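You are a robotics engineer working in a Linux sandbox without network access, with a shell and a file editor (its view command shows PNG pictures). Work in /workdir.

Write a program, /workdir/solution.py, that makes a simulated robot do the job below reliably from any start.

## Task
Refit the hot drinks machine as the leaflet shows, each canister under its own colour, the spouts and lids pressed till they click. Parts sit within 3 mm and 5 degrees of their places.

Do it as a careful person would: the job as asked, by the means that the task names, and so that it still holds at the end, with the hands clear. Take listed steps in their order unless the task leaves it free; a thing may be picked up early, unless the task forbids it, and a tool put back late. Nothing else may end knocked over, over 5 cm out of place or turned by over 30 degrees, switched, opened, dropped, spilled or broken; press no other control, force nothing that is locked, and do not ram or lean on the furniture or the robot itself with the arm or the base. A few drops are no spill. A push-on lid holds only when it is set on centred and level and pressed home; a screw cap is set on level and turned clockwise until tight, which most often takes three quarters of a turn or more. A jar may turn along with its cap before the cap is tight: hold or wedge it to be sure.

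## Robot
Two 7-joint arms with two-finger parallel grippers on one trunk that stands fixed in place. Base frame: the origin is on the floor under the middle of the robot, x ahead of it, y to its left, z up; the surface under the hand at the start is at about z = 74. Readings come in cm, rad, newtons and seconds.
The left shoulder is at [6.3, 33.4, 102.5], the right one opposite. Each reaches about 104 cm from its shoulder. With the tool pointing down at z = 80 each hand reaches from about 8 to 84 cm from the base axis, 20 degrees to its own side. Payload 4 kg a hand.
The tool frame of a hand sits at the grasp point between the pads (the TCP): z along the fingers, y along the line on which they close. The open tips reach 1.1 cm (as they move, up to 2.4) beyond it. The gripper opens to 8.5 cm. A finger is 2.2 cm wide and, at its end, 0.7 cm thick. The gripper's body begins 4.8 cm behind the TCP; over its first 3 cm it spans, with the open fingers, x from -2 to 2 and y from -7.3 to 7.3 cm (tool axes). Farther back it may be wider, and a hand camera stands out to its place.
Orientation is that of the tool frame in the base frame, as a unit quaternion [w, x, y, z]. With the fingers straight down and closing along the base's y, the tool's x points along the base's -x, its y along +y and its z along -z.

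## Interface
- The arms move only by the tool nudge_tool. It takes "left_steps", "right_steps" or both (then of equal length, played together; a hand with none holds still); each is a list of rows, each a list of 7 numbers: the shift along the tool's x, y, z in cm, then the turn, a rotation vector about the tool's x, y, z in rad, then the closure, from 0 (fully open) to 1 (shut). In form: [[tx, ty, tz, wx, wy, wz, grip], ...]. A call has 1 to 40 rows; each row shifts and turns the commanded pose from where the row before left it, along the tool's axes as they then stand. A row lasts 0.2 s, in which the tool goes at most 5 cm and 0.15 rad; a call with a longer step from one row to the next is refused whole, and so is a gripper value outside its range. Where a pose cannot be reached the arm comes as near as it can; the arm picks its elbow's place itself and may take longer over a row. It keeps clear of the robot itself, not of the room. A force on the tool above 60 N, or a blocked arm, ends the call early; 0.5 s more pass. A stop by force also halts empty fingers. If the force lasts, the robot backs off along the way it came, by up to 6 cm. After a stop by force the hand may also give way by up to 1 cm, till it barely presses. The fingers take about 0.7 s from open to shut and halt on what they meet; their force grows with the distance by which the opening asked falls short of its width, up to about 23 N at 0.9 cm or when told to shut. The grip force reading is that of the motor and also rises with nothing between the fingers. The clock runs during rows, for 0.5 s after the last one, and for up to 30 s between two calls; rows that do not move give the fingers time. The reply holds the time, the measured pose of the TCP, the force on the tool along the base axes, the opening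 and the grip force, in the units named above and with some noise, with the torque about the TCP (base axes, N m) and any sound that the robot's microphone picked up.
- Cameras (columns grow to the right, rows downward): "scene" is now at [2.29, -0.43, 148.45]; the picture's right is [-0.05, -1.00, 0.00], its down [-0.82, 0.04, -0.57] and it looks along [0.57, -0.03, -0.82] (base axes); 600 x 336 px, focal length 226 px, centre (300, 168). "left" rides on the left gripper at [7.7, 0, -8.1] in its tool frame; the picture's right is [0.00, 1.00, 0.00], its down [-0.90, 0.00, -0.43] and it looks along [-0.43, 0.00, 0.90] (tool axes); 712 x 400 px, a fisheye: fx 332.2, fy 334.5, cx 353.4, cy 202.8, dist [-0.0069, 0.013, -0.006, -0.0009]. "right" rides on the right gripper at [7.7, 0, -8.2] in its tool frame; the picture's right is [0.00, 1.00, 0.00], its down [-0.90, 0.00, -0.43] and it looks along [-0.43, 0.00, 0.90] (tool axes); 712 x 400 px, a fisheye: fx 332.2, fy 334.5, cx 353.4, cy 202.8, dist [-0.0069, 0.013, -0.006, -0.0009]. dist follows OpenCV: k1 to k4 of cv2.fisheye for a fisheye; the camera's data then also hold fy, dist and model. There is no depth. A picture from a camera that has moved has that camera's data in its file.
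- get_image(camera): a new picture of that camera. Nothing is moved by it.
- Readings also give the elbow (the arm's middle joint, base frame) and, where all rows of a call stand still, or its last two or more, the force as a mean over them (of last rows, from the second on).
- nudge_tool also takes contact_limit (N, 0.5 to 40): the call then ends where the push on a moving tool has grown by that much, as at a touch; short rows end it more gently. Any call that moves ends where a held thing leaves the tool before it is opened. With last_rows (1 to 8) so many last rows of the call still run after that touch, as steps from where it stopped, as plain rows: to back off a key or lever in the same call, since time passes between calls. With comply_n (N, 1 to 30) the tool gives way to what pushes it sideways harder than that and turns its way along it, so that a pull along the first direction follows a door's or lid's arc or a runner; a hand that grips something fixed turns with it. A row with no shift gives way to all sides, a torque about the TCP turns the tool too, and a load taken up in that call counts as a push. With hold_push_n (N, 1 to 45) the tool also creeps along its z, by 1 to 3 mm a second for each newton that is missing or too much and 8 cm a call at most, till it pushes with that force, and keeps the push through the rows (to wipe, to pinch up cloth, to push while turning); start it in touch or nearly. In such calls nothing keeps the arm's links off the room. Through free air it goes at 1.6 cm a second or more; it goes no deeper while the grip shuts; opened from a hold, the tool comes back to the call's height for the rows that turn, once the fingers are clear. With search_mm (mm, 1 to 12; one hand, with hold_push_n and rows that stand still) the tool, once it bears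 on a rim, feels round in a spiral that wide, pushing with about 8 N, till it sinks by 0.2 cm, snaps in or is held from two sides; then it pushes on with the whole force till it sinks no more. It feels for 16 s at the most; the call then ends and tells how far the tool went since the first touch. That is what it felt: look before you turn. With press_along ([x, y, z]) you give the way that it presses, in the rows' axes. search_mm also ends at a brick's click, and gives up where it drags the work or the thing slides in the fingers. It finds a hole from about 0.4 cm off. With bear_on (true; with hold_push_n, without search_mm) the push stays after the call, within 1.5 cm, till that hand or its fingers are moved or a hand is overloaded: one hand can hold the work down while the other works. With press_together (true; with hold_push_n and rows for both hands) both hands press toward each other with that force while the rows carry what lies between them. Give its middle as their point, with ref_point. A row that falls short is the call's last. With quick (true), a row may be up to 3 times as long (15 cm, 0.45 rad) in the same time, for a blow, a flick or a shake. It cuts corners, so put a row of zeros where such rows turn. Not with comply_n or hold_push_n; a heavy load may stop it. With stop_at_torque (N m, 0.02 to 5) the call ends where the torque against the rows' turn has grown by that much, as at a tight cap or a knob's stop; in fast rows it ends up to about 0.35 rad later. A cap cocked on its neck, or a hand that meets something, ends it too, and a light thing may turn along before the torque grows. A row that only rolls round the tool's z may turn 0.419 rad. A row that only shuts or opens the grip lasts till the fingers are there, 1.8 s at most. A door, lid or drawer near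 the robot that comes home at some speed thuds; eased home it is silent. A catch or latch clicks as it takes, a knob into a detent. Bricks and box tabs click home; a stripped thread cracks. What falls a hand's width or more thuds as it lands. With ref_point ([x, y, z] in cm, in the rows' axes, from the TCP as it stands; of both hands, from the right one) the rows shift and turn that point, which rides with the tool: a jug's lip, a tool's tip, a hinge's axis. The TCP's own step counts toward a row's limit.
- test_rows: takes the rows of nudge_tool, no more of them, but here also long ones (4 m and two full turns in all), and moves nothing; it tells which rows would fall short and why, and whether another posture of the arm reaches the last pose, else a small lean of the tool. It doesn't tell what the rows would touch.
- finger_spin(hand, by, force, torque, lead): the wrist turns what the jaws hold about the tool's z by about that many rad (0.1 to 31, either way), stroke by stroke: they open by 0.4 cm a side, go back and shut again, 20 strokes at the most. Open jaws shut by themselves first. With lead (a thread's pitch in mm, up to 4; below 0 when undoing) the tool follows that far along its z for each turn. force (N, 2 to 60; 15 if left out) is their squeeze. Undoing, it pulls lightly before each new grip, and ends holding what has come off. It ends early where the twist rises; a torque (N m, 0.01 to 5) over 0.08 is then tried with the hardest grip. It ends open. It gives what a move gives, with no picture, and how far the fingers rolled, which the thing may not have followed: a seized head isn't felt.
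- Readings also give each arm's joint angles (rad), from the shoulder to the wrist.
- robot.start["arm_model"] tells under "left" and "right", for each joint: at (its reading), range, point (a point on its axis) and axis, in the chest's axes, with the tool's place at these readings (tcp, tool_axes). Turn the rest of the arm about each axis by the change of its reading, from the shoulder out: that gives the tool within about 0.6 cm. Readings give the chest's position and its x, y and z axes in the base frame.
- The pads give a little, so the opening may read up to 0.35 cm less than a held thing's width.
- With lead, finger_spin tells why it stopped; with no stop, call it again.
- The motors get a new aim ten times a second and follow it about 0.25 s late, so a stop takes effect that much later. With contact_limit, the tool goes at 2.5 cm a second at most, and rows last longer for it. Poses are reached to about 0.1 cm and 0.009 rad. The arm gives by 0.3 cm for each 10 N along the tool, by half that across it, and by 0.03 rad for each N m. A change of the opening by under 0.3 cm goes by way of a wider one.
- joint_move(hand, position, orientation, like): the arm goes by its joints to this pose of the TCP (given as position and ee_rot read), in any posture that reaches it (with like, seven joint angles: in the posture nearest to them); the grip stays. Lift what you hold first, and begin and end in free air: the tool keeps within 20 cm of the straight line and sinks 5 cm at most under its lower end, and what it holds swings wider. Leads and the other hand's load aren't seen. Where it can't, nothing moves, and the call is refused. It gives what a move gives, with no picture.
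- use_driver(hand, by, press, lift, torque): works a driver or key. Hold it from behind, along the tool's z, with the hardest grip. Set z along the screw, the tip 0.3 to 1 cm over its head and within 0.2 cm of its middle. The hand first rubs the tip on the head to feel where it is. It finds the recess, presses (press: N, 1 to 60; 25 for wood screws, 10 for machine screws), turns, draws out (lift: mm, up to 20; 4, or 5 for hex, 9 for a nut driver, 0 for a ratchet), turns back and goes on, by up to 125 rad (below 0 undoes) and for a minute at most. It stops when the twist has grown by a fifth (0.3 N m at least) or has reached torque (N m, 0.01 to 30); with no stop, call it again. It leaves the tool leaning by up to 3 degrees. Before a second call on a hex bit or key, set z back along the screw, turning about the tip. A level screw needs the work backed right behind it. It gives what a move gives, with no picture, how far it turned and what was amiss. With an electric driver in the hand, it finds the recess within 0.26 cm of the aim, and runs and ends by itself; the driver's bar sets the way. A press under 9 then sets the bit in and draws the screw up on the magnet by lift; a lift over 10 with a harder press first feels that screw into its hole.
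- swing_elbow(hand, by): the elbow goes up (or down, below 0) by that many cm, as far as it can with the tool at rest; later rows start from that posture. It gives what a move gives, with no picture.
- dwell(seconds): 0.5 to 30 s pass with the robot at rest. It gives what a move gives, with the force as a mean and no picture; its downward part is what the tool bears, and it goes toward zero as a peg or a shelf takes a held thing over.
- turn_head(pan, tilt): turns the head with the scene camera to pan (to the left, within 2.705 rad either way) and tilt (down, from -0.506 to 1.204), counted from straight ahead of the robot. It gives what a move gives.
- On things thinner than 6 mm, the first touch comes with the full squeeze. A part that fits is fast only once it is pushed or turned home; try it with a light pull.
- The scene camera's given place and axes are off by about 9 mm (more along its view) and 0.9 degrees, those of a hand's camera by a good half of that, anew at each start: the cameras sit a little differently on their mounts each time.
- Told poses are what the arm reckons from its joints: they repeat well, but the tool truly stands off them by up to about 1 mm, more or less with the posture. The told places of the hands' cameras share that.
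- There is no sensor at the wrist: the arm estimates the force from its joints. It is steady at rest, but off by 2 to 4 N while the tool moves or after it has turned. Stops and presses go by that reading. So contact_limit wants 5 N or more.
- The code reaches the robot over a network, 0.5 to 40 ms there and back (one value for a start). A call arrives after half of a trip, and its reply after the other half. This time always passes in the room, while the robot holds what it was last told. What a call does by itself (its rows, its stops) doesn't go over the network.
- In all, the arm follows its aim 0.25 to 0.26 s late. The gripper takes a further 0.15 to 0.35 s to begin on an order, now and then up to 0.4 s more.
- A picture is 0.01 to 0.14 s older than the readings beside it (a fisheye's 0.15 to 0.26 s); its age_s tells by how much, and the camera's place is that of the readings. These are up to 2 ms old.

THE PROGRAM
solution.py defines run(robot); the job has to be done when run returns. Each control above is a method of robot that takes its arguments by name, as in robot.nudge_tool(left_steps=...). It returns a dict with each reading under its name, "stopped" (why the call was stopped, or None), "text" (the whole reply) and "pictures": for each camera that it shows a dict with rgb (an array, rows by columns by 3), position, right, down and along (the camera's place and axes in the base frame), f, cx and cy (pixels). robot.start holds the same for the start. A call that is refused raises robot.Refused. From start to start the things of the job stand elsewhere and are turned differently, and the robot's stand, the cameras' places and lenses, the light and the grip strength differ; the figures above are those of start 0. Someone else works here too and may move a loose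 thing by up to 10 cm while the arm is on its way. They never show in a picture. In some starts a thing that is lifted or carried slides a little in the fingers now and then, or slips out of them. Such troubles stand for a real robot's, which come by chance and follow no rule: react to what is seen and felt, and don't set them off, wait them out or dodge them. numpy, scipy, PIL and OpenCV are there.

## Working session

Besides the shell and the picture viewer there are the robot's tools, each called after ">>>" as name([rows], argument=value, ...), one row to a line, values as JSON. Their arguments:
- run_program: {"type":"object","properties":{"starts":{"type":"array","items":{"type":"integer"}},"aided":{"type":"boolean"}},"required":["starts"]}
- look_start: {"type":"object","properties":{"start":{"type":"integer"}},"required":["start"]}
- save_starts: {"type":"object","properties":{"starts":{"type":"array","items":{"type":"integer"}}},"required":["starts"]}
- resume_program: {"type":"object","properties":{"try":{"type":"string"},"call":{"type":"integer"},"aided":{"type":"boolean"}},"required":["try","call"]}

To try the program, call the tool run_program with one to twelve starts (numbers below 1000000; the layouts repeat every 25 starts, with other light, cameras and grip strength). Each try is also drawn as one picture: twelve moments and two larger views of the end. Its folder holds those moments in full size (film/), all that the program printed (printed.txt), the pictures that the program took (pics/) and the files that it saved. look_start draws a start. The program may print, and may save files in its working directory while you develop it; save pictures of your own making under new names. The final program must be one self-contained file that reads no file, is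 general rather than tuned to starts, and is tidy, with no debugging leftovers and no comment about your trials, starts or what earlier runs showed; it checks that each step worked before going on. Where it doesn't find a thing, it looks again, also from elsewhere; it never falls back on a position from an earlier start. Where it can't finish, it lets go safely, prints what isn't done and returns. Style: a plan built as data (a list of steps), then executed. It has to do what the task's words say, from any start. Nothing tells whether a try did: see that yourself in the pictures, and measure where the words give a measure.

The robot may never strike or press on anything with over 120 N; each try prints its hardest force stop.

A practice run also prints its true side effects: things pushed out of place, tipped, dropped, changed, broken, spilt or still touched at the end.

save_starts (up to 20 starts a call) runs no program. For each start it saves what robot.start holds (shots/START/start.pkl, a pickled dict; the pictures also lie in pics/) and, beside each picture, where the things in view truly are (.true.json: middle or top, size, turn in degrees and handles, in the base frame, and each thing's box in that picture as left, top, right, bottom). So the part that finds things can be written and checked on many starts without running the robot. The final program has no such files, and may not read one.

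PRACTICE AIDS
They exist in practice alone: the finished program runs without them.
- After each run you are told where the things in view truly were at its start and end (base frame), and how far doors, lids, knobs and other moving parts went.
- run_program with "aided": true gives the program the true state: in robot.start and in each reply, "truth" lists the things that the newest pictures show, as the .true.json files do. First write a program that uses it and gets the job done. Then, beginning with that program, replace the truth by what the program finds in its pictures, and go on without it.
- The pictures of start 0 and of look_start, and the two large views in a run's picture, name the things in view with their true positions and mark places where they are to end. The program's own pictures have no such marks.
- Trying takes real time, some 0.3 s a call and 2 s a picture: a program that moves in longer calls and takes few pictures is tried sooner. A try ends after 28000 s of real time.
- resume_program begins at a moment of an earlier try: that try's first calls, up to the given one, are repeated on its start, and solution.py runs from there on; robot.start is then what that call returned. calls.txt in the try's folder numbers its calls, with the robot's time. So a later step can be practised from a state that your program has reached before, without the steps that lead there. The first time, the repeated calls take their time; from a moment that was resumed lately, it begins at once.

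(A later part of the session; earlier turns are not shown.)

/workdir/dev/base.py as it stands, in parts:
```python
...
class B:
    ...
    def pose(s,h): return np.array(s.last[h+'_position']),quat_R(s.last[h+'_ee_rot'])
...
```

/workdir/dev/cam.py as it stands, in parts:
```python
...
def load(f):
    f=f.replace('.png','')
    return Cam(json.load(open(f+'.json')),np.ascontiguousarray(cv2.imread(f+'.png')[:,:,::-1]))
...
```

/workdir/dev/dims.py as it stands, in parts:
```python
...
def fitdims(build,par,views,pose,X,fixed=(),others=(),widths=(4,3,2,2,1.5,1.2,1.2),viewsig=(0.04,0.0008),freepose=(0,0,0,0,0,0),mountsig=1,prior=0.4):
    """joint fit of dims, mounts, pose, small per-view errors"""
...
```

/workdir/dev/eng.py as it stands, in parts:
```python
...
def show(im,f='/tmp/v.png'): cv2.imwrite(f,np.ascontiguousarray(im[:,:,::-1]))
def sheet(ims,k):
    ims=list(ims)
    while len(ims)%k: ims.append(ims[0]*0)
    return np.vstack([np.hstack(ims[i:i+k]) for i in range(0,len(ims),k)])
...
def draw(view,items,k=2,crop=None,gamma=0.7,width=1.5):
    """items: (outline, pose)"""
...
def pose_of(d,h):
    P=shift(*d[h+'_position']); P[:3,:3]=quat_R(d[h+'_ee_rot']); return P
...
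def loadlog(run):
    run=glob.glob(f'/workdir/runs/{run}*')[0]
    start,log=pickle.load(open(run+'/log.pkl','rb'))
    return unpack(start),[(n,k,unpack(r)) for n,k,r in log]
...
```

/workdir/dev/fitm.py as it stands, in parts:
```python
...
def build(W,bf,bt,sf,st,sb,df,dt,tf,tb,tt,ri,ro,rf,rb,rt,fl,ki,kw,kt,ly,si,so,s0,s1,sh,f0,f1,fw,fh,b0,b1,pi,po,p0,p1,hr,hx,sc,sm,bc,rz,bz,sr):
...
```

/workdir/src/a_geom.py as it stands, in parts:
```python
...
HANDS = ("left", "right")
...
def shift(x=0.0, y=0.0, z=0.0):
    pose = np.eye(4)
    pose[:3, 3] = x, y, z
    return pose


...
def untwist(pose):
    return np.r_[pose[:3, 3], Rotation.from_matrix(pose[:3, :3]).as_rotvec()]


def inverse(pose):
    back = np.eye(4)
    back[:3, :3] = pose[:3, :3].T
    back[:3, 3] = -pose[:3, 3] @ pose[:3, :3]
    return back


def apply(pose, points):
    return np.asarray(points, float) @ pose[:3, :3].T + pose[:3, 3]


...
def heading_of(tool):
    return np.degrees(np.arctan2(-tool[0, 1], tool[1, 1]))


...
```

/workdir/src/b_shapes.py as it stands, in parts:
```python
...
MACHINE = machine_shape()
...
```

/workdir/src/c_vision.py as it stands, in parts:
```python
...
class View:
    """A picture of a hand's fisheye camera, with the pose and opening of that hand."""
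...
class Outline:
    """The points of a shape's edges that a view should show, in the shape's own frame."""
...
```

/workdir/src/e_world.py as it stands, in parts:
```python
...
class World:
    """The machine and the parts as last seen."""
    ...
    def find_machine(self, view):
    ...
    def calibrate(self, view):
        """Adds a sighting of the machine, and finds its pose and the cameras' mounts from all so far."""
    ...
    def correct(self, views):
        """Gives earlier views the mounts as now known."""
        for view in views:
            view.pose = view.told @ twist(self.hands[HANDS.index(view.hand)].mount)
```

>>> run_program(starts=[1,7,18], aided=true)

```text
start 1: the program ran to its end; ended at 52 s after 40 calls; force stops 0; side effects: none; picture: runs/010_start1/film.png
truly, at the start (base frame, cm): mixing funnel middle [56.9, -17.2, 76.2], turned -128.0 degrees; steam trap middle [47.8, -19.1, 74.9], turned -98.0 degrees; tea canister middle [63.5, 13.6, 79.2], turned -79.0 degrees; powder chute middle [36.2, 36.1, 76.2], turned -2.0 degrees; mixing funnel middle [64.0, -33.8, 76.2], turned 88.0 degrees; steam trap middle [55.6, -31.7, 74.9], turned 62.0 degrees; coffee canister middle [83.7, 18.7, 79.2], turned 175.0 degrees; powder chute middle [59.3, 34.2, 76.2], turned 75.0 degrees; drip tray middle [38.3, -16.3, 75.3], turned 85.0 degrees; drip grille middle [37.4, 22.5, 75.0], turned 87.0 degrees; whipper spout middle [45.4, -38.5, 76.3], turned 70.0 degrees; canister lid middle [48.7, 26.7, 75.2], turned -4.0 degrees; whipper spout middle [66.4, -13.1, 76.3], turned 59.0 degrees; canister lid middle [37.7, 0.9, 75.2], turned -9.0 degrees; spout holder middle [65.0, -22.5, 75.7], turned -90.0 degrees
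truly, at the end (base frame, cm): mixing funnel middle [56.9, -17.2, 76.2], turned -128.0 degrees; steam trap middle [47.8, -19.1, 74.9], turned -98.0 degrees; tea canister middle [63.5, 13.6, 79.2], turned -79.0 degrees; powder chute middle [36.2, 36.1, 76.2], turned -2.0 degrees; mixing funnel middle [64.0, -33.8, 76.2], turned 88.0 degrees; steam trap middle [55.6, -31.7, 74.9], turned 62.0 degrees; coffee canister middle [83.7, 18.7, 79.2], turned 175.0 degrees; powder chute middle [59.3, 34.2, 76.2], turned 75.0 degrees; drip tray middle [38.3, -16.3, 75.3], turned 85.0 degrees; drip grille middle [37.4, 22.5, 75.0], turned 87.0 degrees; whipper spout middle [45.4, -38.5, 76.3], turned 70.0 degrees; canister lid middle [48.7, 26.7, 75.2], turned -4.0 degrees; whipper spout middle [66.4, -13.1, 76.3], turned 59.0 degrees; canister lid middle [37.7, 0.9, 75.2], turned -9.0 degrees; drinks machine leaflet middle [86.8, -24.6, 87.3], turned -98.0 degrees; spout holder middle [65.0, -22.5, 75.7], turned -90.0 degrees
brate left 0.9 648 [-0.027  0.049  0.117  0.001 -0.     0.001]
elbow [ 0.421  0.367 -0.583  1.768  0.606  0.937  1.859] [ 0.653  0.321 -0.264  1.775  0.459  0.881  1.986] [0.04 0.  ] 1.6
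travel left 9 [0.11 0.31] [-0.01  0.01 -0.02 -0.01  0.01  0.01 -0.01] None
calibrate left 0.89 508 [ 0.334  0.064 -0.029  0.001 -0.002 -0.002]
travel left 8 [0.15 0.28] [ 0.   -0.    0.01  0.01 -0.   -0.    0.01] None
calibrate left 0.8 80 [-0.156 -0.005 -0.367 -0.005 -0.003 -0.004]
travel left 13 [0.04 0.26] [ 0.    0.01  0.01 -0.01 -0.01  0.01  0.  ] None
calibrate left 0.89 362 [ 0.261  0.043  0.144 -0.002 -0.001 -0.001]
travel left 14 [0.41 0.43] [-0.02 -0.01 -0.03  0.02  0.   -0.01 -0.01] None
elbow [ 1.192 -0.796  0.944  1.562  0.693  2.009  3.06 ] [ 1.192 -0.798  0.944  1.562  0.695  2.009  3.06 ] [0.04 0.11] 0.9
travel right 11 [0.14 0.04] [ 0.   -0.01 -0.01  0.    0.01  0.   -0.01] None
calibrate right 0.88 370 [-0.062 -0.035 -0.099  0.002  0.002  0.002]
elbow [ 2.381 -0.454  1.737  1.639  0.452  1.438  2.454] [ 2.573 -0.269  2.173  1.634  0.227  1.361  2.714] [0.04 0.16] 1.9
elbow [ 2.573 -0.269  2.173  1.634  0.227  1.361  2.714] [ 2.796 -0.215  2.494  1.628  0.133  1.346  2.824] [0.01 0.  ] 1.7
elbow [ 2.796 -0.215  2.494  1.628  0.133  1.346  2.824] [ 2.796 -0.215  2.494  1.628  0.133  1.346  2.824] [0.02 0.  ] 1.1
elbow [ 2.796 -0.215  2.494  1.628  0.133  1.346  2.824] [ 2.796 -0.215  2.494  1.628  0.133  1.346  2.824] [0. 0.] 2.3
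elbow [ 2.796 -0.215  2.494  1.628  0.133  1.346  2.824] [ 2.796 -0.215  2.494  1.628  0.133  1.346  2.824] [0.01 0.  ] 1.2
elbow [ 2.796 -0.215  2.494  1.628  0.133  1.346  2.824] [ 2.796 -0.215  2.494  1.628  0.133  1.346  2.824] [0. 0.] 1.0
elbow [ 2.796 -0.215  2.494  1.628  0.133  1.346  2.824] [ 2.796 -0.215  2.494  1.628  0.133  1.346  2.824] [0.01 0.  ] 1.2
travel right 13 [0.04 0.26] [-0.09 -0.05 -0.22 -0.    0.12  0.03 -0.09] None
calibrate right 0.89 85 [-0.162  0.028 -0.434 -0.002 -0.003  0.004]
elbow [ 2.943 -0.576  2.335  1.061  0.405  1.655  1.089] [ 2.988 -0.552  2.447  1.061  0.342  1.639  1.134] [0.01 0.23] 1.3
travel right 13 [0.1 0.2] [-0.02 -0.01 -0.07  0.01  0.05  0.   -0.02] None
calibrate right 0.86 363 [ 0.117  0.248 -0.056  0.003 -0.    -0.001]
machine [51.689 -0.001 73.917] 0.16357768402641779 [array([ 0.484, -0.172,  0.807, -0.001,  0.004, -0.009]), array([ 0.231,  0.167, -1.136, -0.001,  0.   ,  0.007])]
real 42 s, sim 52 s, calls 40 {'test_rows': 2, 'nudge_tool': 15, 'swing_elbow': 7, 'get_image': 12}

start 7: the program ran to its end; ended at 68 s after 42 calls; force stops 0; side effects: none; picture: runs/010_start7/film.png
truly, at the start (base frame, cm): mixing funnel middle [29.2, 21.0, 76.2], turned 1.0 degrees; steam trap middle [38.4, 11.7, 74.9], turned 139.0 degrees; tea canister middle [44.8, 55.4, 79.2], turned -68.0 degrees; powder chute middle [46.1, 66.4, 76.2], turned 95.0 degrees; mixing funnel middle [53.9, 0.4, 76.2], turned -48.0 degrees; steam trap middle [43.1, -0.4, 74.9], turned -163.0 degrees; coffee canister middle [70.6, 55.8, 79.2], turned 135.0 degrees; powder chute middle [25.8, 61.3, 76.2], turned -102.0 degrees; drip tray middle [27.6, 6.5, 75.3], turned 86.0 degrees; drip grille middle [29.9, 35.8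, 75.0], turned 81.0 degrees; whipper spout middle [50.1, 17.7, 76.3], turned 19.0 degrees; canister lid middle [29.5, 52.4, 75.2], turned -118.0 degrees; whipper spout middle [45.8, 23.3, 76.3], turned 90.0 degrees; canister lid middle [28.9, 72.3, 75.3], turned -134.0 degrees; spout holder middle [55.0, 12.5, 75.7], turned -90.0 degrees; drinks machine leaflet middle [73.8, 2.6, 87.3], turned -102.0 degrees
truly, at the end (base frame, cm): mixing funnel middle [29.2, 21.0, 76.2], turned 1.0 degrees; steam trap middle [38.4, 11.7, 74.9], turned 139.0 degrees; tea canister middle [44.8, 55.4, 79.2], turned -68.0 degrees; powder chute middle [46.1, 66.4, 76.2], turned 95.0 degrees; mixing funnel middle [53.9, 0.4, 76.2], turned -48.0 degrees; steam trap middle [43.1, -0.4, 74.9], turned -163.0 degrees; coffee canister middle [70.6, 55.8, 79.2], turned 135.0 degrees; powder chute middle [25.8, 61.3, 76.2], turned -102.0 degrees; drip tray middle [27.6, 6.5, 75.3], turned 86.0 degrees; drip grille middle [29.9, 35.8, 75.0], turned 81.0 degrees; whipper spout middle [50.1, 17.7, 76.3], turned 19.0 degrees; canister lid middle [29.5, 52.4, 75.2], turned -118.0 degrees; whipper spout middle [45.8, 23.3, 76.3], turned 90.0 degrees; canister lid middle [28.9, 72.3, 75.3], turned -134.0 degrees; drinks machine leaflet middle [73.8, 2.6, 87.3], turned -102.0 degrees; spout holder middle [55.0, 12.5, 75.7], turned -90.0 degrees
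truly, parts that move: snack box left front ear turns from 90 (shut) to 0 (open) degrees: -0 at the start, -0 to -0 on the way, -0 at the end; snack box front wall turns from 90 (shut) to 0 (open) degrees: 0 at the start, 0 to 0 on the way, 0 at the end; snack box right front ear turns from 90 (shut) to 0 (open) degrees: -0 at the start, -0 to -0 on the way, -0 at the end
  0.002  0.001  0.008]
travel right 49 [0.18 0.26] [-0.02 -0.   -0.02 -0.   -0.    0.    0.01] None
elbow [-0.035  0.007  0.475  1.384 -0.003  1.752 -2.632] [-0.035  0.007  0.475  1.384 -0.003  1.752 -2.632] [0. 0.] 0.9
travel left 5 [0.06 0.05] [-0.01 -0.   -0.01  0.    0.    0.   -0.  ] None
calibrate left 0.91 387 [ 0.101 -0.023 -0.039 -0.001 -0.     0.001]
elbow [-0.26   0.175  0.618  1.649 -0.103  1.351 -2.248] [-0.26   0.175  0.618  1.649 -0.103  1.351 -2.248] [0.02 0.  ] 1.0
travel left 6 [0.04 0.36] [-0.03  0.01 -0.02 -0.   -0.01  0.01  0.02] None
calibrate left 0.9 648 [ 0.104  0.033 -0.157  0.    -0.001  0.001]
travel left 41 [0.07 0.31] [-0.04  0.   -0.04  0.    0.   -0.01 -0.  ] None
calibrate left 0.89 458 [ 0.112 -0.031 -0.057  0.002 -0.002 -0.001]
travel left 8 [0.16 0.3 ] [ 0.01 -0.    0.02  0.01 -0.01 -0.    0.01] None
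calibrate left 0.86 80 [-0.124  0.077 -0.307 -0.001 -0.005 -0.002]
elbow [-0.099  0.382  0.672  1.278 -0.239  1.559  2.309] [-0.267  0.358  0.405  1.267 -0.141  1.543  2.22 ] [0.11 0.  ] 1.7
travel left 13 [0.1  0.46] [-0.    0.01 -0.01 -0.01  0.01  0.01 -0.01] None
calibrate left 0.87 363 [ 0.286 -0.05   0.152 -0.001 -0.002  0.001]
elbow [-0.279  0.731  0.693  0.77  -0.442  1.754  0.747] [-0.321  0.714  0.564  0.771 -0.356  1.733  0.707] [0.03 0.16] 1.3
travel left 9 [0.1  0.11] [-0.06 -0.   -0.06  0.   -0.   -0.    0.  ] None
elbow [ 0.033 -0.065  0.935  1.562  0.049  1.62  -2.239] [ 0.033 -0.065  0.934  1.562  0.049  1.62  -2.239] [0.   0.11] 0.9
travel right 49 [0.18 0.36] [-0.01  0.   -0.01 -0.    0.01  0.   -0.01] None
calibrate right 0.88 348 [-0.033  0.019  0.012  0.002  0.001 -0.   ]
travel right 6 [0.1  0.28] [ 0.   -0.    0.    0.01  0.   -0.01 -0.  ] None
calibrate right 0.93 617 [ 0.036  0.052 -0.004  0.001 -0.    -0.001]
travel right 11 [0.07 0.27] [-0.   -0.   -0.02 -0.    0.02  0.   -0.01] None
calibrate right 0.92 289 [ 0.146 -0.132 -0.011 -0.    -0.001 -0.   ]
travel right 8 [0.14 0.16] [ 0.   -0.    0.01  0.01 -0.01 -0.    0.  ] None
calibrate right 0.82 65 [-0.022 -0.278 -0.339  0.004 -0.007  0.002]
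travel right 12 [0.07 0.17] [ 0.01  0.01  0.01 -0.   -0.01  0.    0.01] None
calibrate right 0.87 236 [ 0.269 -0.341  0.317  0.001 -0.001  0.   ]
machine [41.702 35.016 74.138] -0.09073603911638073 [array([-0.086,  0.228, -0.171, -0.002,  0.001, -0.   ]), array([-0.045,  0.529,  0.649, -0.001, -0.006,  0.003])]
real 52 s, sim 68 s, calls 42 {'test_rows': 3, 'nudge_tool': 26, 'swing_elbow': 3, 'get_image': 15}

start 18: the program ran to its end; ended at 59 s after 42 calls; force stops 0; side effects: none; picture: runs/010_start18/film.png
truly, at the start (base frame, cm): mixing funnel middle [62.4, 5.6, 76.2], turned -99.0 degrees; steam trap middle [53.1, 6.8, 74.9], turned 124.0 degrees; tea canister middle [83.9, 37.6, 79.2], turned 41.0 degrees; powder chute middle [43.4, 42.9, 76.2], turned -85.0 degrees; mixing funnel middle [70.8, -19.3, 76.2], turned 151.0 degrees; steam trap middle [55.7, -13.4, 74.9], turned -47.0 degrees; coffee canister middle [68.5, 37.3, 79.2], turned 66.0 degrees; powder chute middle [57.3, 46.6, 76.2], turned 98.0 degrees; drip tray middle [42.1, -5.4, 75.3], turned -84.0 degrees; drip grille middle [43.7, 25.2, 75.0], turned -81.0 degrees; whipper spout middle [79.3, 8.2, 76.3], turned 141.0 degrees; canister lid middle [53.8, 37.9, 75.2], turned -88.0 degrees; whipper spout middle [63.4, -2.5, 76.3], turned -100.0 degrees; canister lid middle [56.6, 55.8, 75.2], turned -78.0 degrees
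truly, at the end (base frame, cm): mixing funnel middle [62.4, 5.6, 76.2], turned -99.0 degrees; steam trap middle [53.1, 6.8, 74.9], turned 124.0 degrees; tea canister middle [83.9, 37.6, 79.2], turned 41.0 degrees; powder chute middle [43.4, 42.9, 76.2], turned -85.0 degrees; mixing funnel middle [70.8, -19.3, 76.2], turned 151.0 degrees; steam trap middle [55.7, -13.4, 74.9], turned -47.0 degrees; coffee canister middle [68.5, 37.3, 79.2], turned 66.0 degrees; powder chute middle [57.3, 46.6, 76.2], turned 98.0 degrees; drip tray middle [42.1, -5.4, 75.3], turned -84.0 degrees; drip grille middle [43.7, 25.2, 75.0], turned -81.0 degrees; whipper spout middle [79.3, 8.2, 76.3], turned 141.0 degrees; canister lid middle [53.8, 37.9, 75.2], turned -88.0 degrees; whipper spout middle [63.4, -2.5, 76.3], turned -100.0 degrees; canister lid middle [56.6, 55.8, 75.2], turned -78.0 degrees; spout holder middle [72.5, 2.7, 75.7], turned -61.0 degrees; drinks machine leaflet middle [91.8, -8.9, 87.3], turned -92.0 degrees
left 2 [0.03 0.19] [ 0.  0.  0. -0. -0.  0.  0.] None
calibrate left 0.88 390 [ 0.072 -0.012 -0.025  0.001 -0.004  0.001]
travel left 6 [0.11 0.23] [-0.03 -0.02 -0.04 -0.    0.03 -0.01 -0.04] None
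calibrate left 0.89 643 [ 0.187  0.099  0.093  0.006 -0.     0.002]
elbow [ 1.318  0.258  1.234  2.019 -0.316  0.703 -3.06 ] [ 1.318  0.258  1.234  2.019 -0.316  0.703 -3.06 ] [0.01 0.  ] 1.1
travel left 41 [0.04 0.25] [ 0.   -0.    0.    0.01  0.   -0.   -0.  ] None
calibrate left 0.89 503 [ 0.339 -0.002 -0.028  0.001 -0.     0.   ]
travel left 8 [0.07 0.16] [-0.01 -0.   -0.03  0.    0.02 -0.   -0.01] None
calibrate left 0.79 83 [-0.182  0.231 -0.17   0.    -0.009 -0.002]
travel left 15 [0.07 0.18] [ 0.01  0.    0.02 -0.   -0.01  0.    0.  ] None
calibrate left 0.91 378 [ 0.319  0.214  0.282  0.002 -0.001 -0.002]
travel left 12 [0.13 0.26] [-0.03  0.   -0.03 -0.   -0.    0.    0.  ] None
elbow [ 1.192 -0.796  0.953  1.564  0.695  2.004  3.063] [ 1.192 -0.796  0.953  1.564  0.693  2.004  3.063] [0.02 0.11] 0.8
elbow [ 1.192 -0.796  0.953  1.564  0.693  2.004  3.063] [ 1.192 -0.796  0.953  1.564  0.693  2.004  3.063] [0. 0.] 1.3
elbow [ 1.192 -0.796  0.953  1.564  0.693  2.004  3.063] [ 1.192 -0.796  0.953  1.564  0.693  2.004  3.063] [0. 0.] 1.3
travel right 14 [0.05 0.27] [-1.73  0.86 -1.06 -0.   -0.74 -0.01  0.69] None
calibrate right 0.9 316 [-0.001  0.002  0.064  0.002  0.003  0.   ]
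elbow [ 1.236  0.393  0.972  1.475 -0.321  1.442  2.883] [ 0.74   0.3    0.222  1.457 -0.063  1.389  2.623] [0.04 0.11] 2.4
travel right 7 [0.09 0.2 ] [ 0.    0.    0.01 -0.01 -0.01  0.01 -0.  ] None
calibrate right 0.93 646 [-0.018 -0.05   0.01  -0.002  0.003 -0.001]
travel right 11 [0.05 0.25] [-0.01  0.   -0.04 -0.    0.03  0.   -0.01] None
calibrate right 0.92 301 [ 0.258 -0.052  0.021  0.001  0.001  0.001]
travel right 8 [0.11 0.37] [ 0.   -0.    0.01  0.01 -0.01 -0.    0.01] None
calibrate right 0.82 66 [ 0.076 -0.162 -0.327  0.002 -0.005 -0.001]
elbow [ 0.66   0.843  0.457  0.412 -0.363  1.922  0.665] [ 0.66   0.843  0.457  0.412 -0.363  1.92   0.665] [0.01 0.  ] 1.0
travel right 12 [0.05 0.42] [ 0.   -0.    0.01  0.   -0.01 -0.   -0.  ] None
calibrate right 0.88 299 [ 0.161 -0.413  0.198 -0.004  0.001  0.003]
machine [56.632 19.985 74.192] -0.06347485516842939 [array([ 0.238, -0.149, -0.007,  0.006,  0.002, -0.016]), array([-0.051,  0.194,  1.066, -0.001,  0.001, -0.006])]
real 47 s, sim 59 s, calls 42 {'test_rows': 2, 'nudge_tool': 21, 'swing_elbow': 5, 'get_image': 14}
```

```bash
cd /workdir; cat >> dev/eng.py <<'E'
def logviews(run):
    start,log=loadlog(run); last=start
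    V=[View(start['pictures'][h],h,pose_of(start,h),start[h+'_grip_width']) for h in HANDS]
    for v in V: v.truth=start.get('truth'); v.call=0
    for i,(n,k,r) in enumerate(log):
        if isinstance(r,tuple): continue
        if n=='get_image':
            h=k['camera']; v=View(r['pictures'][h],h,pose_of(last,h),last[h+'_grip_width']); v.truth=r.get('truth'); v.call=i+1; v.joints=last[h+'_joint angles']; v.age=r['pictures'][h].get('age_s'); V.append(v)
        elif 'left_position' in r: last=r
    return start,V
class FakeHand:
    def __init__(s,n): s.name=n; s.mount=np.zeros(6)
def calibrated(run,n=12):
    start,V=logviews(run); W=World([FakeHand(h) for h in HANDS]); any(W.find_machine(v) for v in V[:2])
    import io,contextlib
    with contextlib.redirect_stdout(io.StringIO()):
        for v in V[:n]: W.correct([v]); W.calibrate(v)
    W.correct(V); return W,V
E
cat > /tmp/t.py <<'E'
import sys,time; sys.path.insert(0,'/workdir/dev')
from eng import *
for run in ('010_start1','010_start7','010_start18'):
    W,V=calibrated(run); print(run,W.machine[:3,3],[ (v.focal,v.centre) for v in V[:2]],V[0].distortion)
    c=shift(2,0,12)
    for v,l in W.sightings:
        print(v.hand,apply(inverse(W.machine),v.pose[:3,3]).round(),round(heading_of(v.tool)),untwist(inverse(W.machine@c)@v.pose@l)*[1,1,1,57,57,57],untwist(inverse(v.tool)@v.told)[:3])
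show(sheet([draw(v,[(Outline(MACHINE,W.machine,v),W.machine)],k=1) for v in V[2:8]],2))
E
OMP_NUM_THREADS=1 python3 /tmp/t.py
```

```text
010_start1 [56.632 19.985 74.192] [(array([332.2, 334.5]), array([352.9, 202.3])), (array([332.2, 334.5]), array([352.9, 202.3]))] [-0.001 -0.006  0.013 -0.007  1.   ]
left [-19.  23.  47.] 0 [-0.019  0.075 -0.022 -0.046  0.215 -0.073] [ 7.72  0.05 -8.1 ]
right [-18. -22.  48.] 0 [-0.035 -0.042 -0.004 -0.032 -0.184 -0.1  ] [ 7.656 -0.05  -8.155]
left [-16.  24.  40.] -1 [ 0.038  0.038 -0.031 -0.048 -0.03   0.054] [ 7.738  0.063 -8.124]
left [-19.   3.  29.] -1 [-0.062  0.027  0.02   0.039  0.1    0.079] [ 7.746  0.073 -8.126]
left [-14. -13.  30.] 59 [ 0.055 -0.023 -0.002 -0.058 -0.018  0.038] [ 7.681  0.04  -8.095]
left [ 4. 13. 44.] 90 [-0.086  0.184 -0.082 -0.073 -0.43  -0.077] [ 7.587  0.037 -8.161]
left [14. 26. 42.] -180 [ 0.065  0.316  0.153  0.206 -0.111 -0.049] [ 7.636 -0.076 -8.126]
right [-21. -29.  39.] 0 [-0.005 -0.049  0.05   0.05   0.064 -0.004] [ 7.647 -0.026 -8.141]
right [-18.  -3.  28.] 0 [-0.036 -0.066  0.    -0.113  0.132 -0.053] [ 7.662 -0.029 -8.148]
right [-17.   6.  29.] -60 [ 0.089 -0.018  0.032  0.072  0.094  0.027] [ 7.588  0.02  -8.145]
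right [  4. -14.  43.] -115 [-0.062 -0.044 -0.229  0.237 -0.264 -0.036] [ 7.631  0.03  -8.144]
right [ 14. -30.  41.] 180 [ 0.092 -0.252  0.119 -0.25   0.044  0.143] [ 7.719  0.022 -8.118]
010_start7 [41.702 35.016 74.138] [(array([332.2, 334.5]), array([352.9, 202.3])), (array([332.2, 334.5]), array([352.9, 202.3]))] [-0.001 -0.006  0.013 -0.007  1.   ]
left [-15.  13.  53.] 0 [-0.102  0.064  0.081  0.071  0.198 -0.067] [ 7.62  0.11 -8.08]
right [ -4. -26.  43.] 0 [-0.017 -0.05   0.018 -0.107  0.002  0.044] [ 7.754 -0.054 -8.146]
left [-16.  24.  40.] 0 [0.    0.038 0.027 0.012 0.095 0.032] [ 7.6   0.08 -8.1 ]
left [-19.   3.  29.] 0 [-0.023  0.061  0.016  0.056  0.085  0.058] [ 7.645  0.117 -8.079]
left [-13. -13.  30.] 60 [ 0.095  0.001 -0.011 -0.    -0.038 -0.016] [ 7.578 -0.049 -8.033]
left [ 4. 13. 44.] 90 [-0.033  0.141 -0.216 -0.143 -0.26  -0.135] [ 7.572 -0.104 -8.129]
left [22. 27. 42.] -180 [ 0.172  0.184  0.102  0.01  -0.127  0.028] [ 7.786 -0.084 -8.113]
right [-15. -24.  39.] 0 [-0.025 -0.062  0.023  0.003  0.1    0.036] [ 7.722 -0.088 -8.129]
right [-18.  -3.  29.] 0 [-0.054 -0.011 -0.006  0.011  0.042 -0.048] [ 7.759 -0.093 -8.113]
right [-17.  -3.  30.] -60 [ 0.038 -0.019  0.019  0.02   0.01  -0.007] [ 7.653 -0.058 -8.113]
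right [  4. -14.  43.] -115 [-0.095 -0.144 -0.256  0.323 -0.385  0.087] [ 7.6   -0.002 -8.15 ]
right [ 15. -32.  41.] 180 [ 0.128 -0.28   0.192 -0.025 -0.054 -0.003] [ 7.639  0.089 -8.135]
010_start18 [56.632 19.985 74.192] [(array([332.2, 334.5]), array([352.9, 202.3])), (array([332.2, 334.5]), array([352.9, 202.3]))] [-0.001 -0.006  0.013 -0.007  1.   ]
left [-19.  23.  47.] 0 [-0.019  0.075 -0.022 -0.046  0.215 -0.073] [ 7.72  0.05 -8.1 ]
right [-18. -22.  48.] 0 [-0.035 -0.042 -0.004 -0.032 -0.184 -0.1  ] [ 7.656 -0.05  -8.155]
left [-16.  24.  40.] -1 [ 0.038  0.038 -0.031 -0.048 -0.03   0.054] [ 7.738  0.063 -8.124]
left [-19.   3.  29.] -1 [-0.062  0.027  0.02   0.039  0.1    0.079] [ 7.746  0.073 -8.126]
left [-14. -13.  30.] 59 [ 0.055 -0.023 -0.002 -0.058 -0.018  0.038] [ 7.681  0.04  -8.095]
left [ 4. 13. 44.] 90 [-0.086  0.184 -0.082 -0.073 -0.43  -0.077] [ 7.587  0.037 -8.161]
left [14. 26. 42.] -180 [ 0.065  0.316  0.153  0.206 -0.111 -0.049] [ 7.636 -0.076 -8.126]
right [-21. -29.  39.] 0 [-0.005 -0.049  0.05   0.05   0.064 -0.004] [ 7.647 -0.026 -8.141]
right [-18.  -3.  28.] 0 [-0.036 -0.066  0.    -0.113  0.132 -0.053] [ 7.662 -0.029 -8.148]
right [-17.   6.  29.] -60 [ 0.089 -0.018  0.032  0.072  0.094  0.027] [ 7.588  0.02  -8.145]
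right [  4. -14.  43.] -115 [-0.062 -0.044 -0.229  0.237 -0.264 -0.036] [ 7.631  0.03  -8.144]
right [ 14. -30.  41.] 180 [ 0.092 -0.252  0.119 -0.25   0.044  0.143] [ 7.719  0.022 -8.118]
```

View /tmp/v.png

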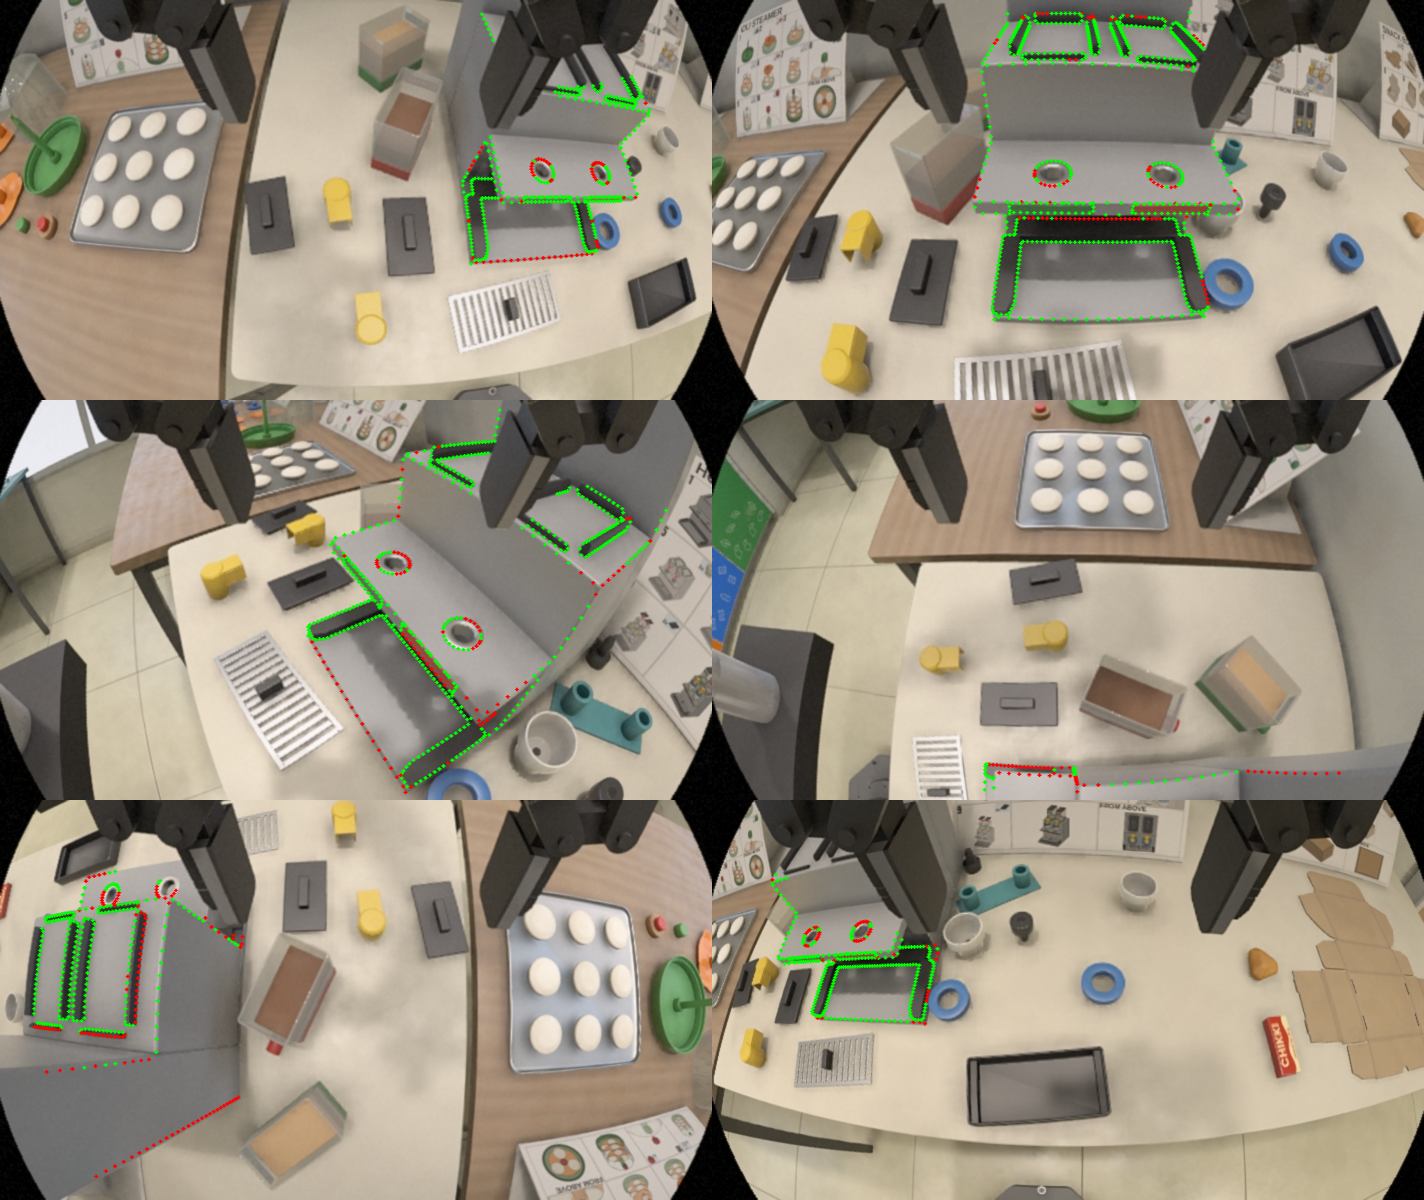

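```bash
cd /workdir/dev; sed -i "s/'grey'/'case'/g" fitm.py; sed -i "s|run=glob.glob(f'/workdir/runs/{run}\*')\[0\]|run=f'/workdir/runs/{run}'|" eng.py; cat > /tmp/t.py <<'E'
import sys,time; sys.path.insert(0,'/workdir/dev')
from fitm import *
par=pickle.load(open('/workdir/dev/cal0c.pkl','rb'))[1]
for run in sys.argv[1:]:
    W,V=calibrated(run); X={h.name:h.mount for h in W.hands}
    p,pose,X,E=fitdims(build,par,V,W.machine,X,freepose=(0.3,0.3,0.3,0,0,0.01),widths=(6,4,3,2,1.5,1.5,1.2,1.2),viewsig=(.04,.0008),fixed=('hx','ly'),prior=0.3)
    print(X); print(E)
show(sheet([draw(v,[(Outline(build(**p),pose,v),pose)],k=1) for v in [V[i] for i in (4,5,6,9,10,11)]],2))
E
(OMP_NUM_THREADS=1 python3 /tmp/t.py 010_start1 > /tmp/o1 &  OMP_NUM_THREADS=1 python3 /tmp/t.py 010_start7 010_start18; wait); cat /tmp/o1
```

```text
W=10.00, bf=-6.70±0.03, bt=0.94±0.10, sf=-3.23, st=12.41±0.08, sb=11.18±0.08, df=4.27, dt=19.45±0.08, tf=16.91±0.03, tb=24.14±0.03, tt=38.85±0.30, ri=8.13, ro=9.91, rf=-6.57, rb=1.93±0.04, rt=2.28±0.08, fl=0.43±0.03, ki=1.92, kw=8.73±0.03, kt=2.23±0.10, si=2.93, so=3.49, s0=5.74, s1=14.69±0.03, sh=20.63±0.08, f0=4.60, f1=5.03, fw=2.36, fh=19.99±0.08, b0=15.35, b1=15.83±0.04, pi=1.43, po=7.39, p0=11.41±0.08, p1=12.22±0.08, hr=1.48, sc=0.24, sm=20.27±0.08, bc=0.18±0.15, rz=19.62±0.08, bz=1.22±0.08, sr=12.39±0.08
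pose [41.808 35.062 73.965] [ 0.   -0.   -0.12] res 0.15 viewerr [0.017 0.023 0.016 0.    0.    0.   ]
{'left': array([-0.011,  0.136, -0.049, -0.003, -0.001,  0.   ]), 'right': array([-0.001,  0.443,  0.755, -0.001, -0.007,  0.003])}
[[ 0.001  0.029  0.004 -0.     0.    -0.   ]
 [-0.001  0.021  0.012 -0.     0.     0.001]
 [ 0.015  0.003  0.005  0.     0.     0.   ]
 [-0.04  -0.005  0.01   0.    -0.     0.   ]
 [ 0.025 -0.015 -0.022  0.     0.    -0.   ]
 [-0.004 -0.033 -0.022  0.    -0.    -0.   ]
 [ 0.004  0.021  0.026 -0.    -0.     0.   ]
 [ 0.011  0.011 -0.004  0.     0.     0.   ]
 [ 0.017  0.022  0.02  -0.     0.    -0.   ]
 [-0.019 -0.044  0.005  0.     0.    -0.   ]
 [-0.003 -0.021 -0.011  0.    -0.     0.   ]
 [-0.005  0.011 -0.022 -0.    -0.    -0.   ]]
W=9.99, bf=-6.74±0.03, bt=0.90±0.10, sf=-3.30, st=12.40±0.08, sb=11.19±0.08, df=4.22, dt=19.42±0.08, tf=16.78±0.03, tb=24.04±0.04, tt=38.85±0.30, ri=8.14, ro=9.90, rf=-6.61, rb=1.84±0.04, rt=2.28±0.08, fl=0.41±0.03, ki=1.88, kw=8.67, kt=2.40±0.09, si=2.93, so=3.49, s0=5.69, s1=14.67±0.03, sh=20.61±0.08, f0=4.55, f1=5.01, fw=2.36, fh=19.96±0.08, b0=15.31, b1=15.79±0.03, pi=1.43, po=7.38, p0=11.39±0.08, p1=12.23±0.08, hr=1.38, sc=0.23, sm=20.25±0.08, bc=0.22±0.15, rz=19.59±0.08, bz=1.18±0.08, sr=12.46±0.08
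pose [56.792 20.016 73.979] [-0.    0.   -0.02] res 0.163 viewerr [0.022 0.024 0.018 0.    0.    0.   ]
{'left': array([ 0.297, -0.289,  0.159,  0.006,  0.001, -0.016]), 'right': array([-0.031,  0.018,  1.253, -0.004,  0.001, -0.006])}
[[-0.002  0.017 -0.012 -0.    -0.    -0.   ]
 [ 0.005  0.015 -0.002 -0.     0.     0.   ]
 [ 0.004  0.009 -0.002  0.     0.    -0.   ]
 [-0.017  0.019  0.045 -0.    -0.     0.   ]
 [ 0.012 -0.008 -0.008  0.     0.     0.   ]
 [-0.007 -0.048 -0.026  0.001 -0.    -0.   ]
 [ 0.01   0.01   0.003 -0.    -0.    -0.   ]
 [-0.011 -0.002  0.015  0.    -0.    -0.   ]
 [ 0.053  0.009  0.006 -0.     0.001  0.   ]
 [-0.041 -0.045  0.013  0.    -0.    -0.   ]
 [ 0.009 -0.014 -0.006  0.     0.     0.   ]
 [-0.016  0.036 -0.024 -0.    -0.    -0.   ]]
W=9.97, bf=-6.73±0.08, bt=0.34±0.10, sf=-3.14±0.08, st=12.44±0.08, sb=11.25±0.09, df=4.34±0.08, dt=19.47±0.08, tf=16.97±0.08, tb=24.17±0.08, tt=38.85±0.30, ri=8.09, ro=9.85, rf=-6.44±0.08, rb=1.97±0.09, rt=2.40±0.09, fl=0.42±0.04, ki=2.01±0.08, kw=8.68±0.04, kt=2.32±0.10, si=2.93, so=3.48, s0=5.82±0.08, s1=14.73±0.09, sh=20.64±0.08, f0=4.68±0.08, f1=5.09±0.08, fw=2.37, fh=20.01±0.08, b0=15.42±0.08, b1=15.56±0.10, pi=1.43±0.03, po=7.35, p0=11.44±0.08, p1=12.27±0.08, hr=1.40±0.30, sc=0.25, sm=20.31±0.09, bc=0.13±0.27, rz=19.64±0.08, bz=1.33±0.09, sr=12.40±0.30
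pose [51.712  0.007 73.769] [ 0.   -0.    0.16] res 0.145 viewerr [0.023 0.019 0.015 0.    0.    0.   ]
{'left': array([ 0.5  , -0.282,  0.985, -0.003,  0.003, -0.008]), 'right': array([ 0.167,  0.091, -0.963, -0.001,  0.001,  0.007])}
[[ 0.019  0.004 -0.013 -0.     0.    -0.   ]
 [-0.05  -0.036  0.027  0.001 -0.001  0.   ]
 [ 0.005  0.008 -0.005 -0.    -0.    -0.   ]
 [ 0.026 -0.004  0.017 -0.     0.     0.   ]
 [-0.014  0.004 -0.012  0.     0.     0.   ]
 [-0.013 -0.015 -0.009  0.    -0.    -0.   ]
 [-0.023  0.004  0.021 -0.    -0.    -0.   ]
 [ 0.008  0.007  0.001 -0.     0.    -0.   ]
 [ 0.024 -0.014 -0.009  0.     0.     0.   ]
 [ 0.018  0.043 -0.018 -0.001  0.    -0.   ]]Traceback (most recent call last):
  File "/tmp/t.py", line 8, in <module>
    show(sheet([draw(v,[(Outline(build(**p),pose,v),pose)],k=1) for v in [V[i] for i in (4,5,6,9,10,11)]],2))
                                                                          ~^^^
IndexError: list index out of range
```

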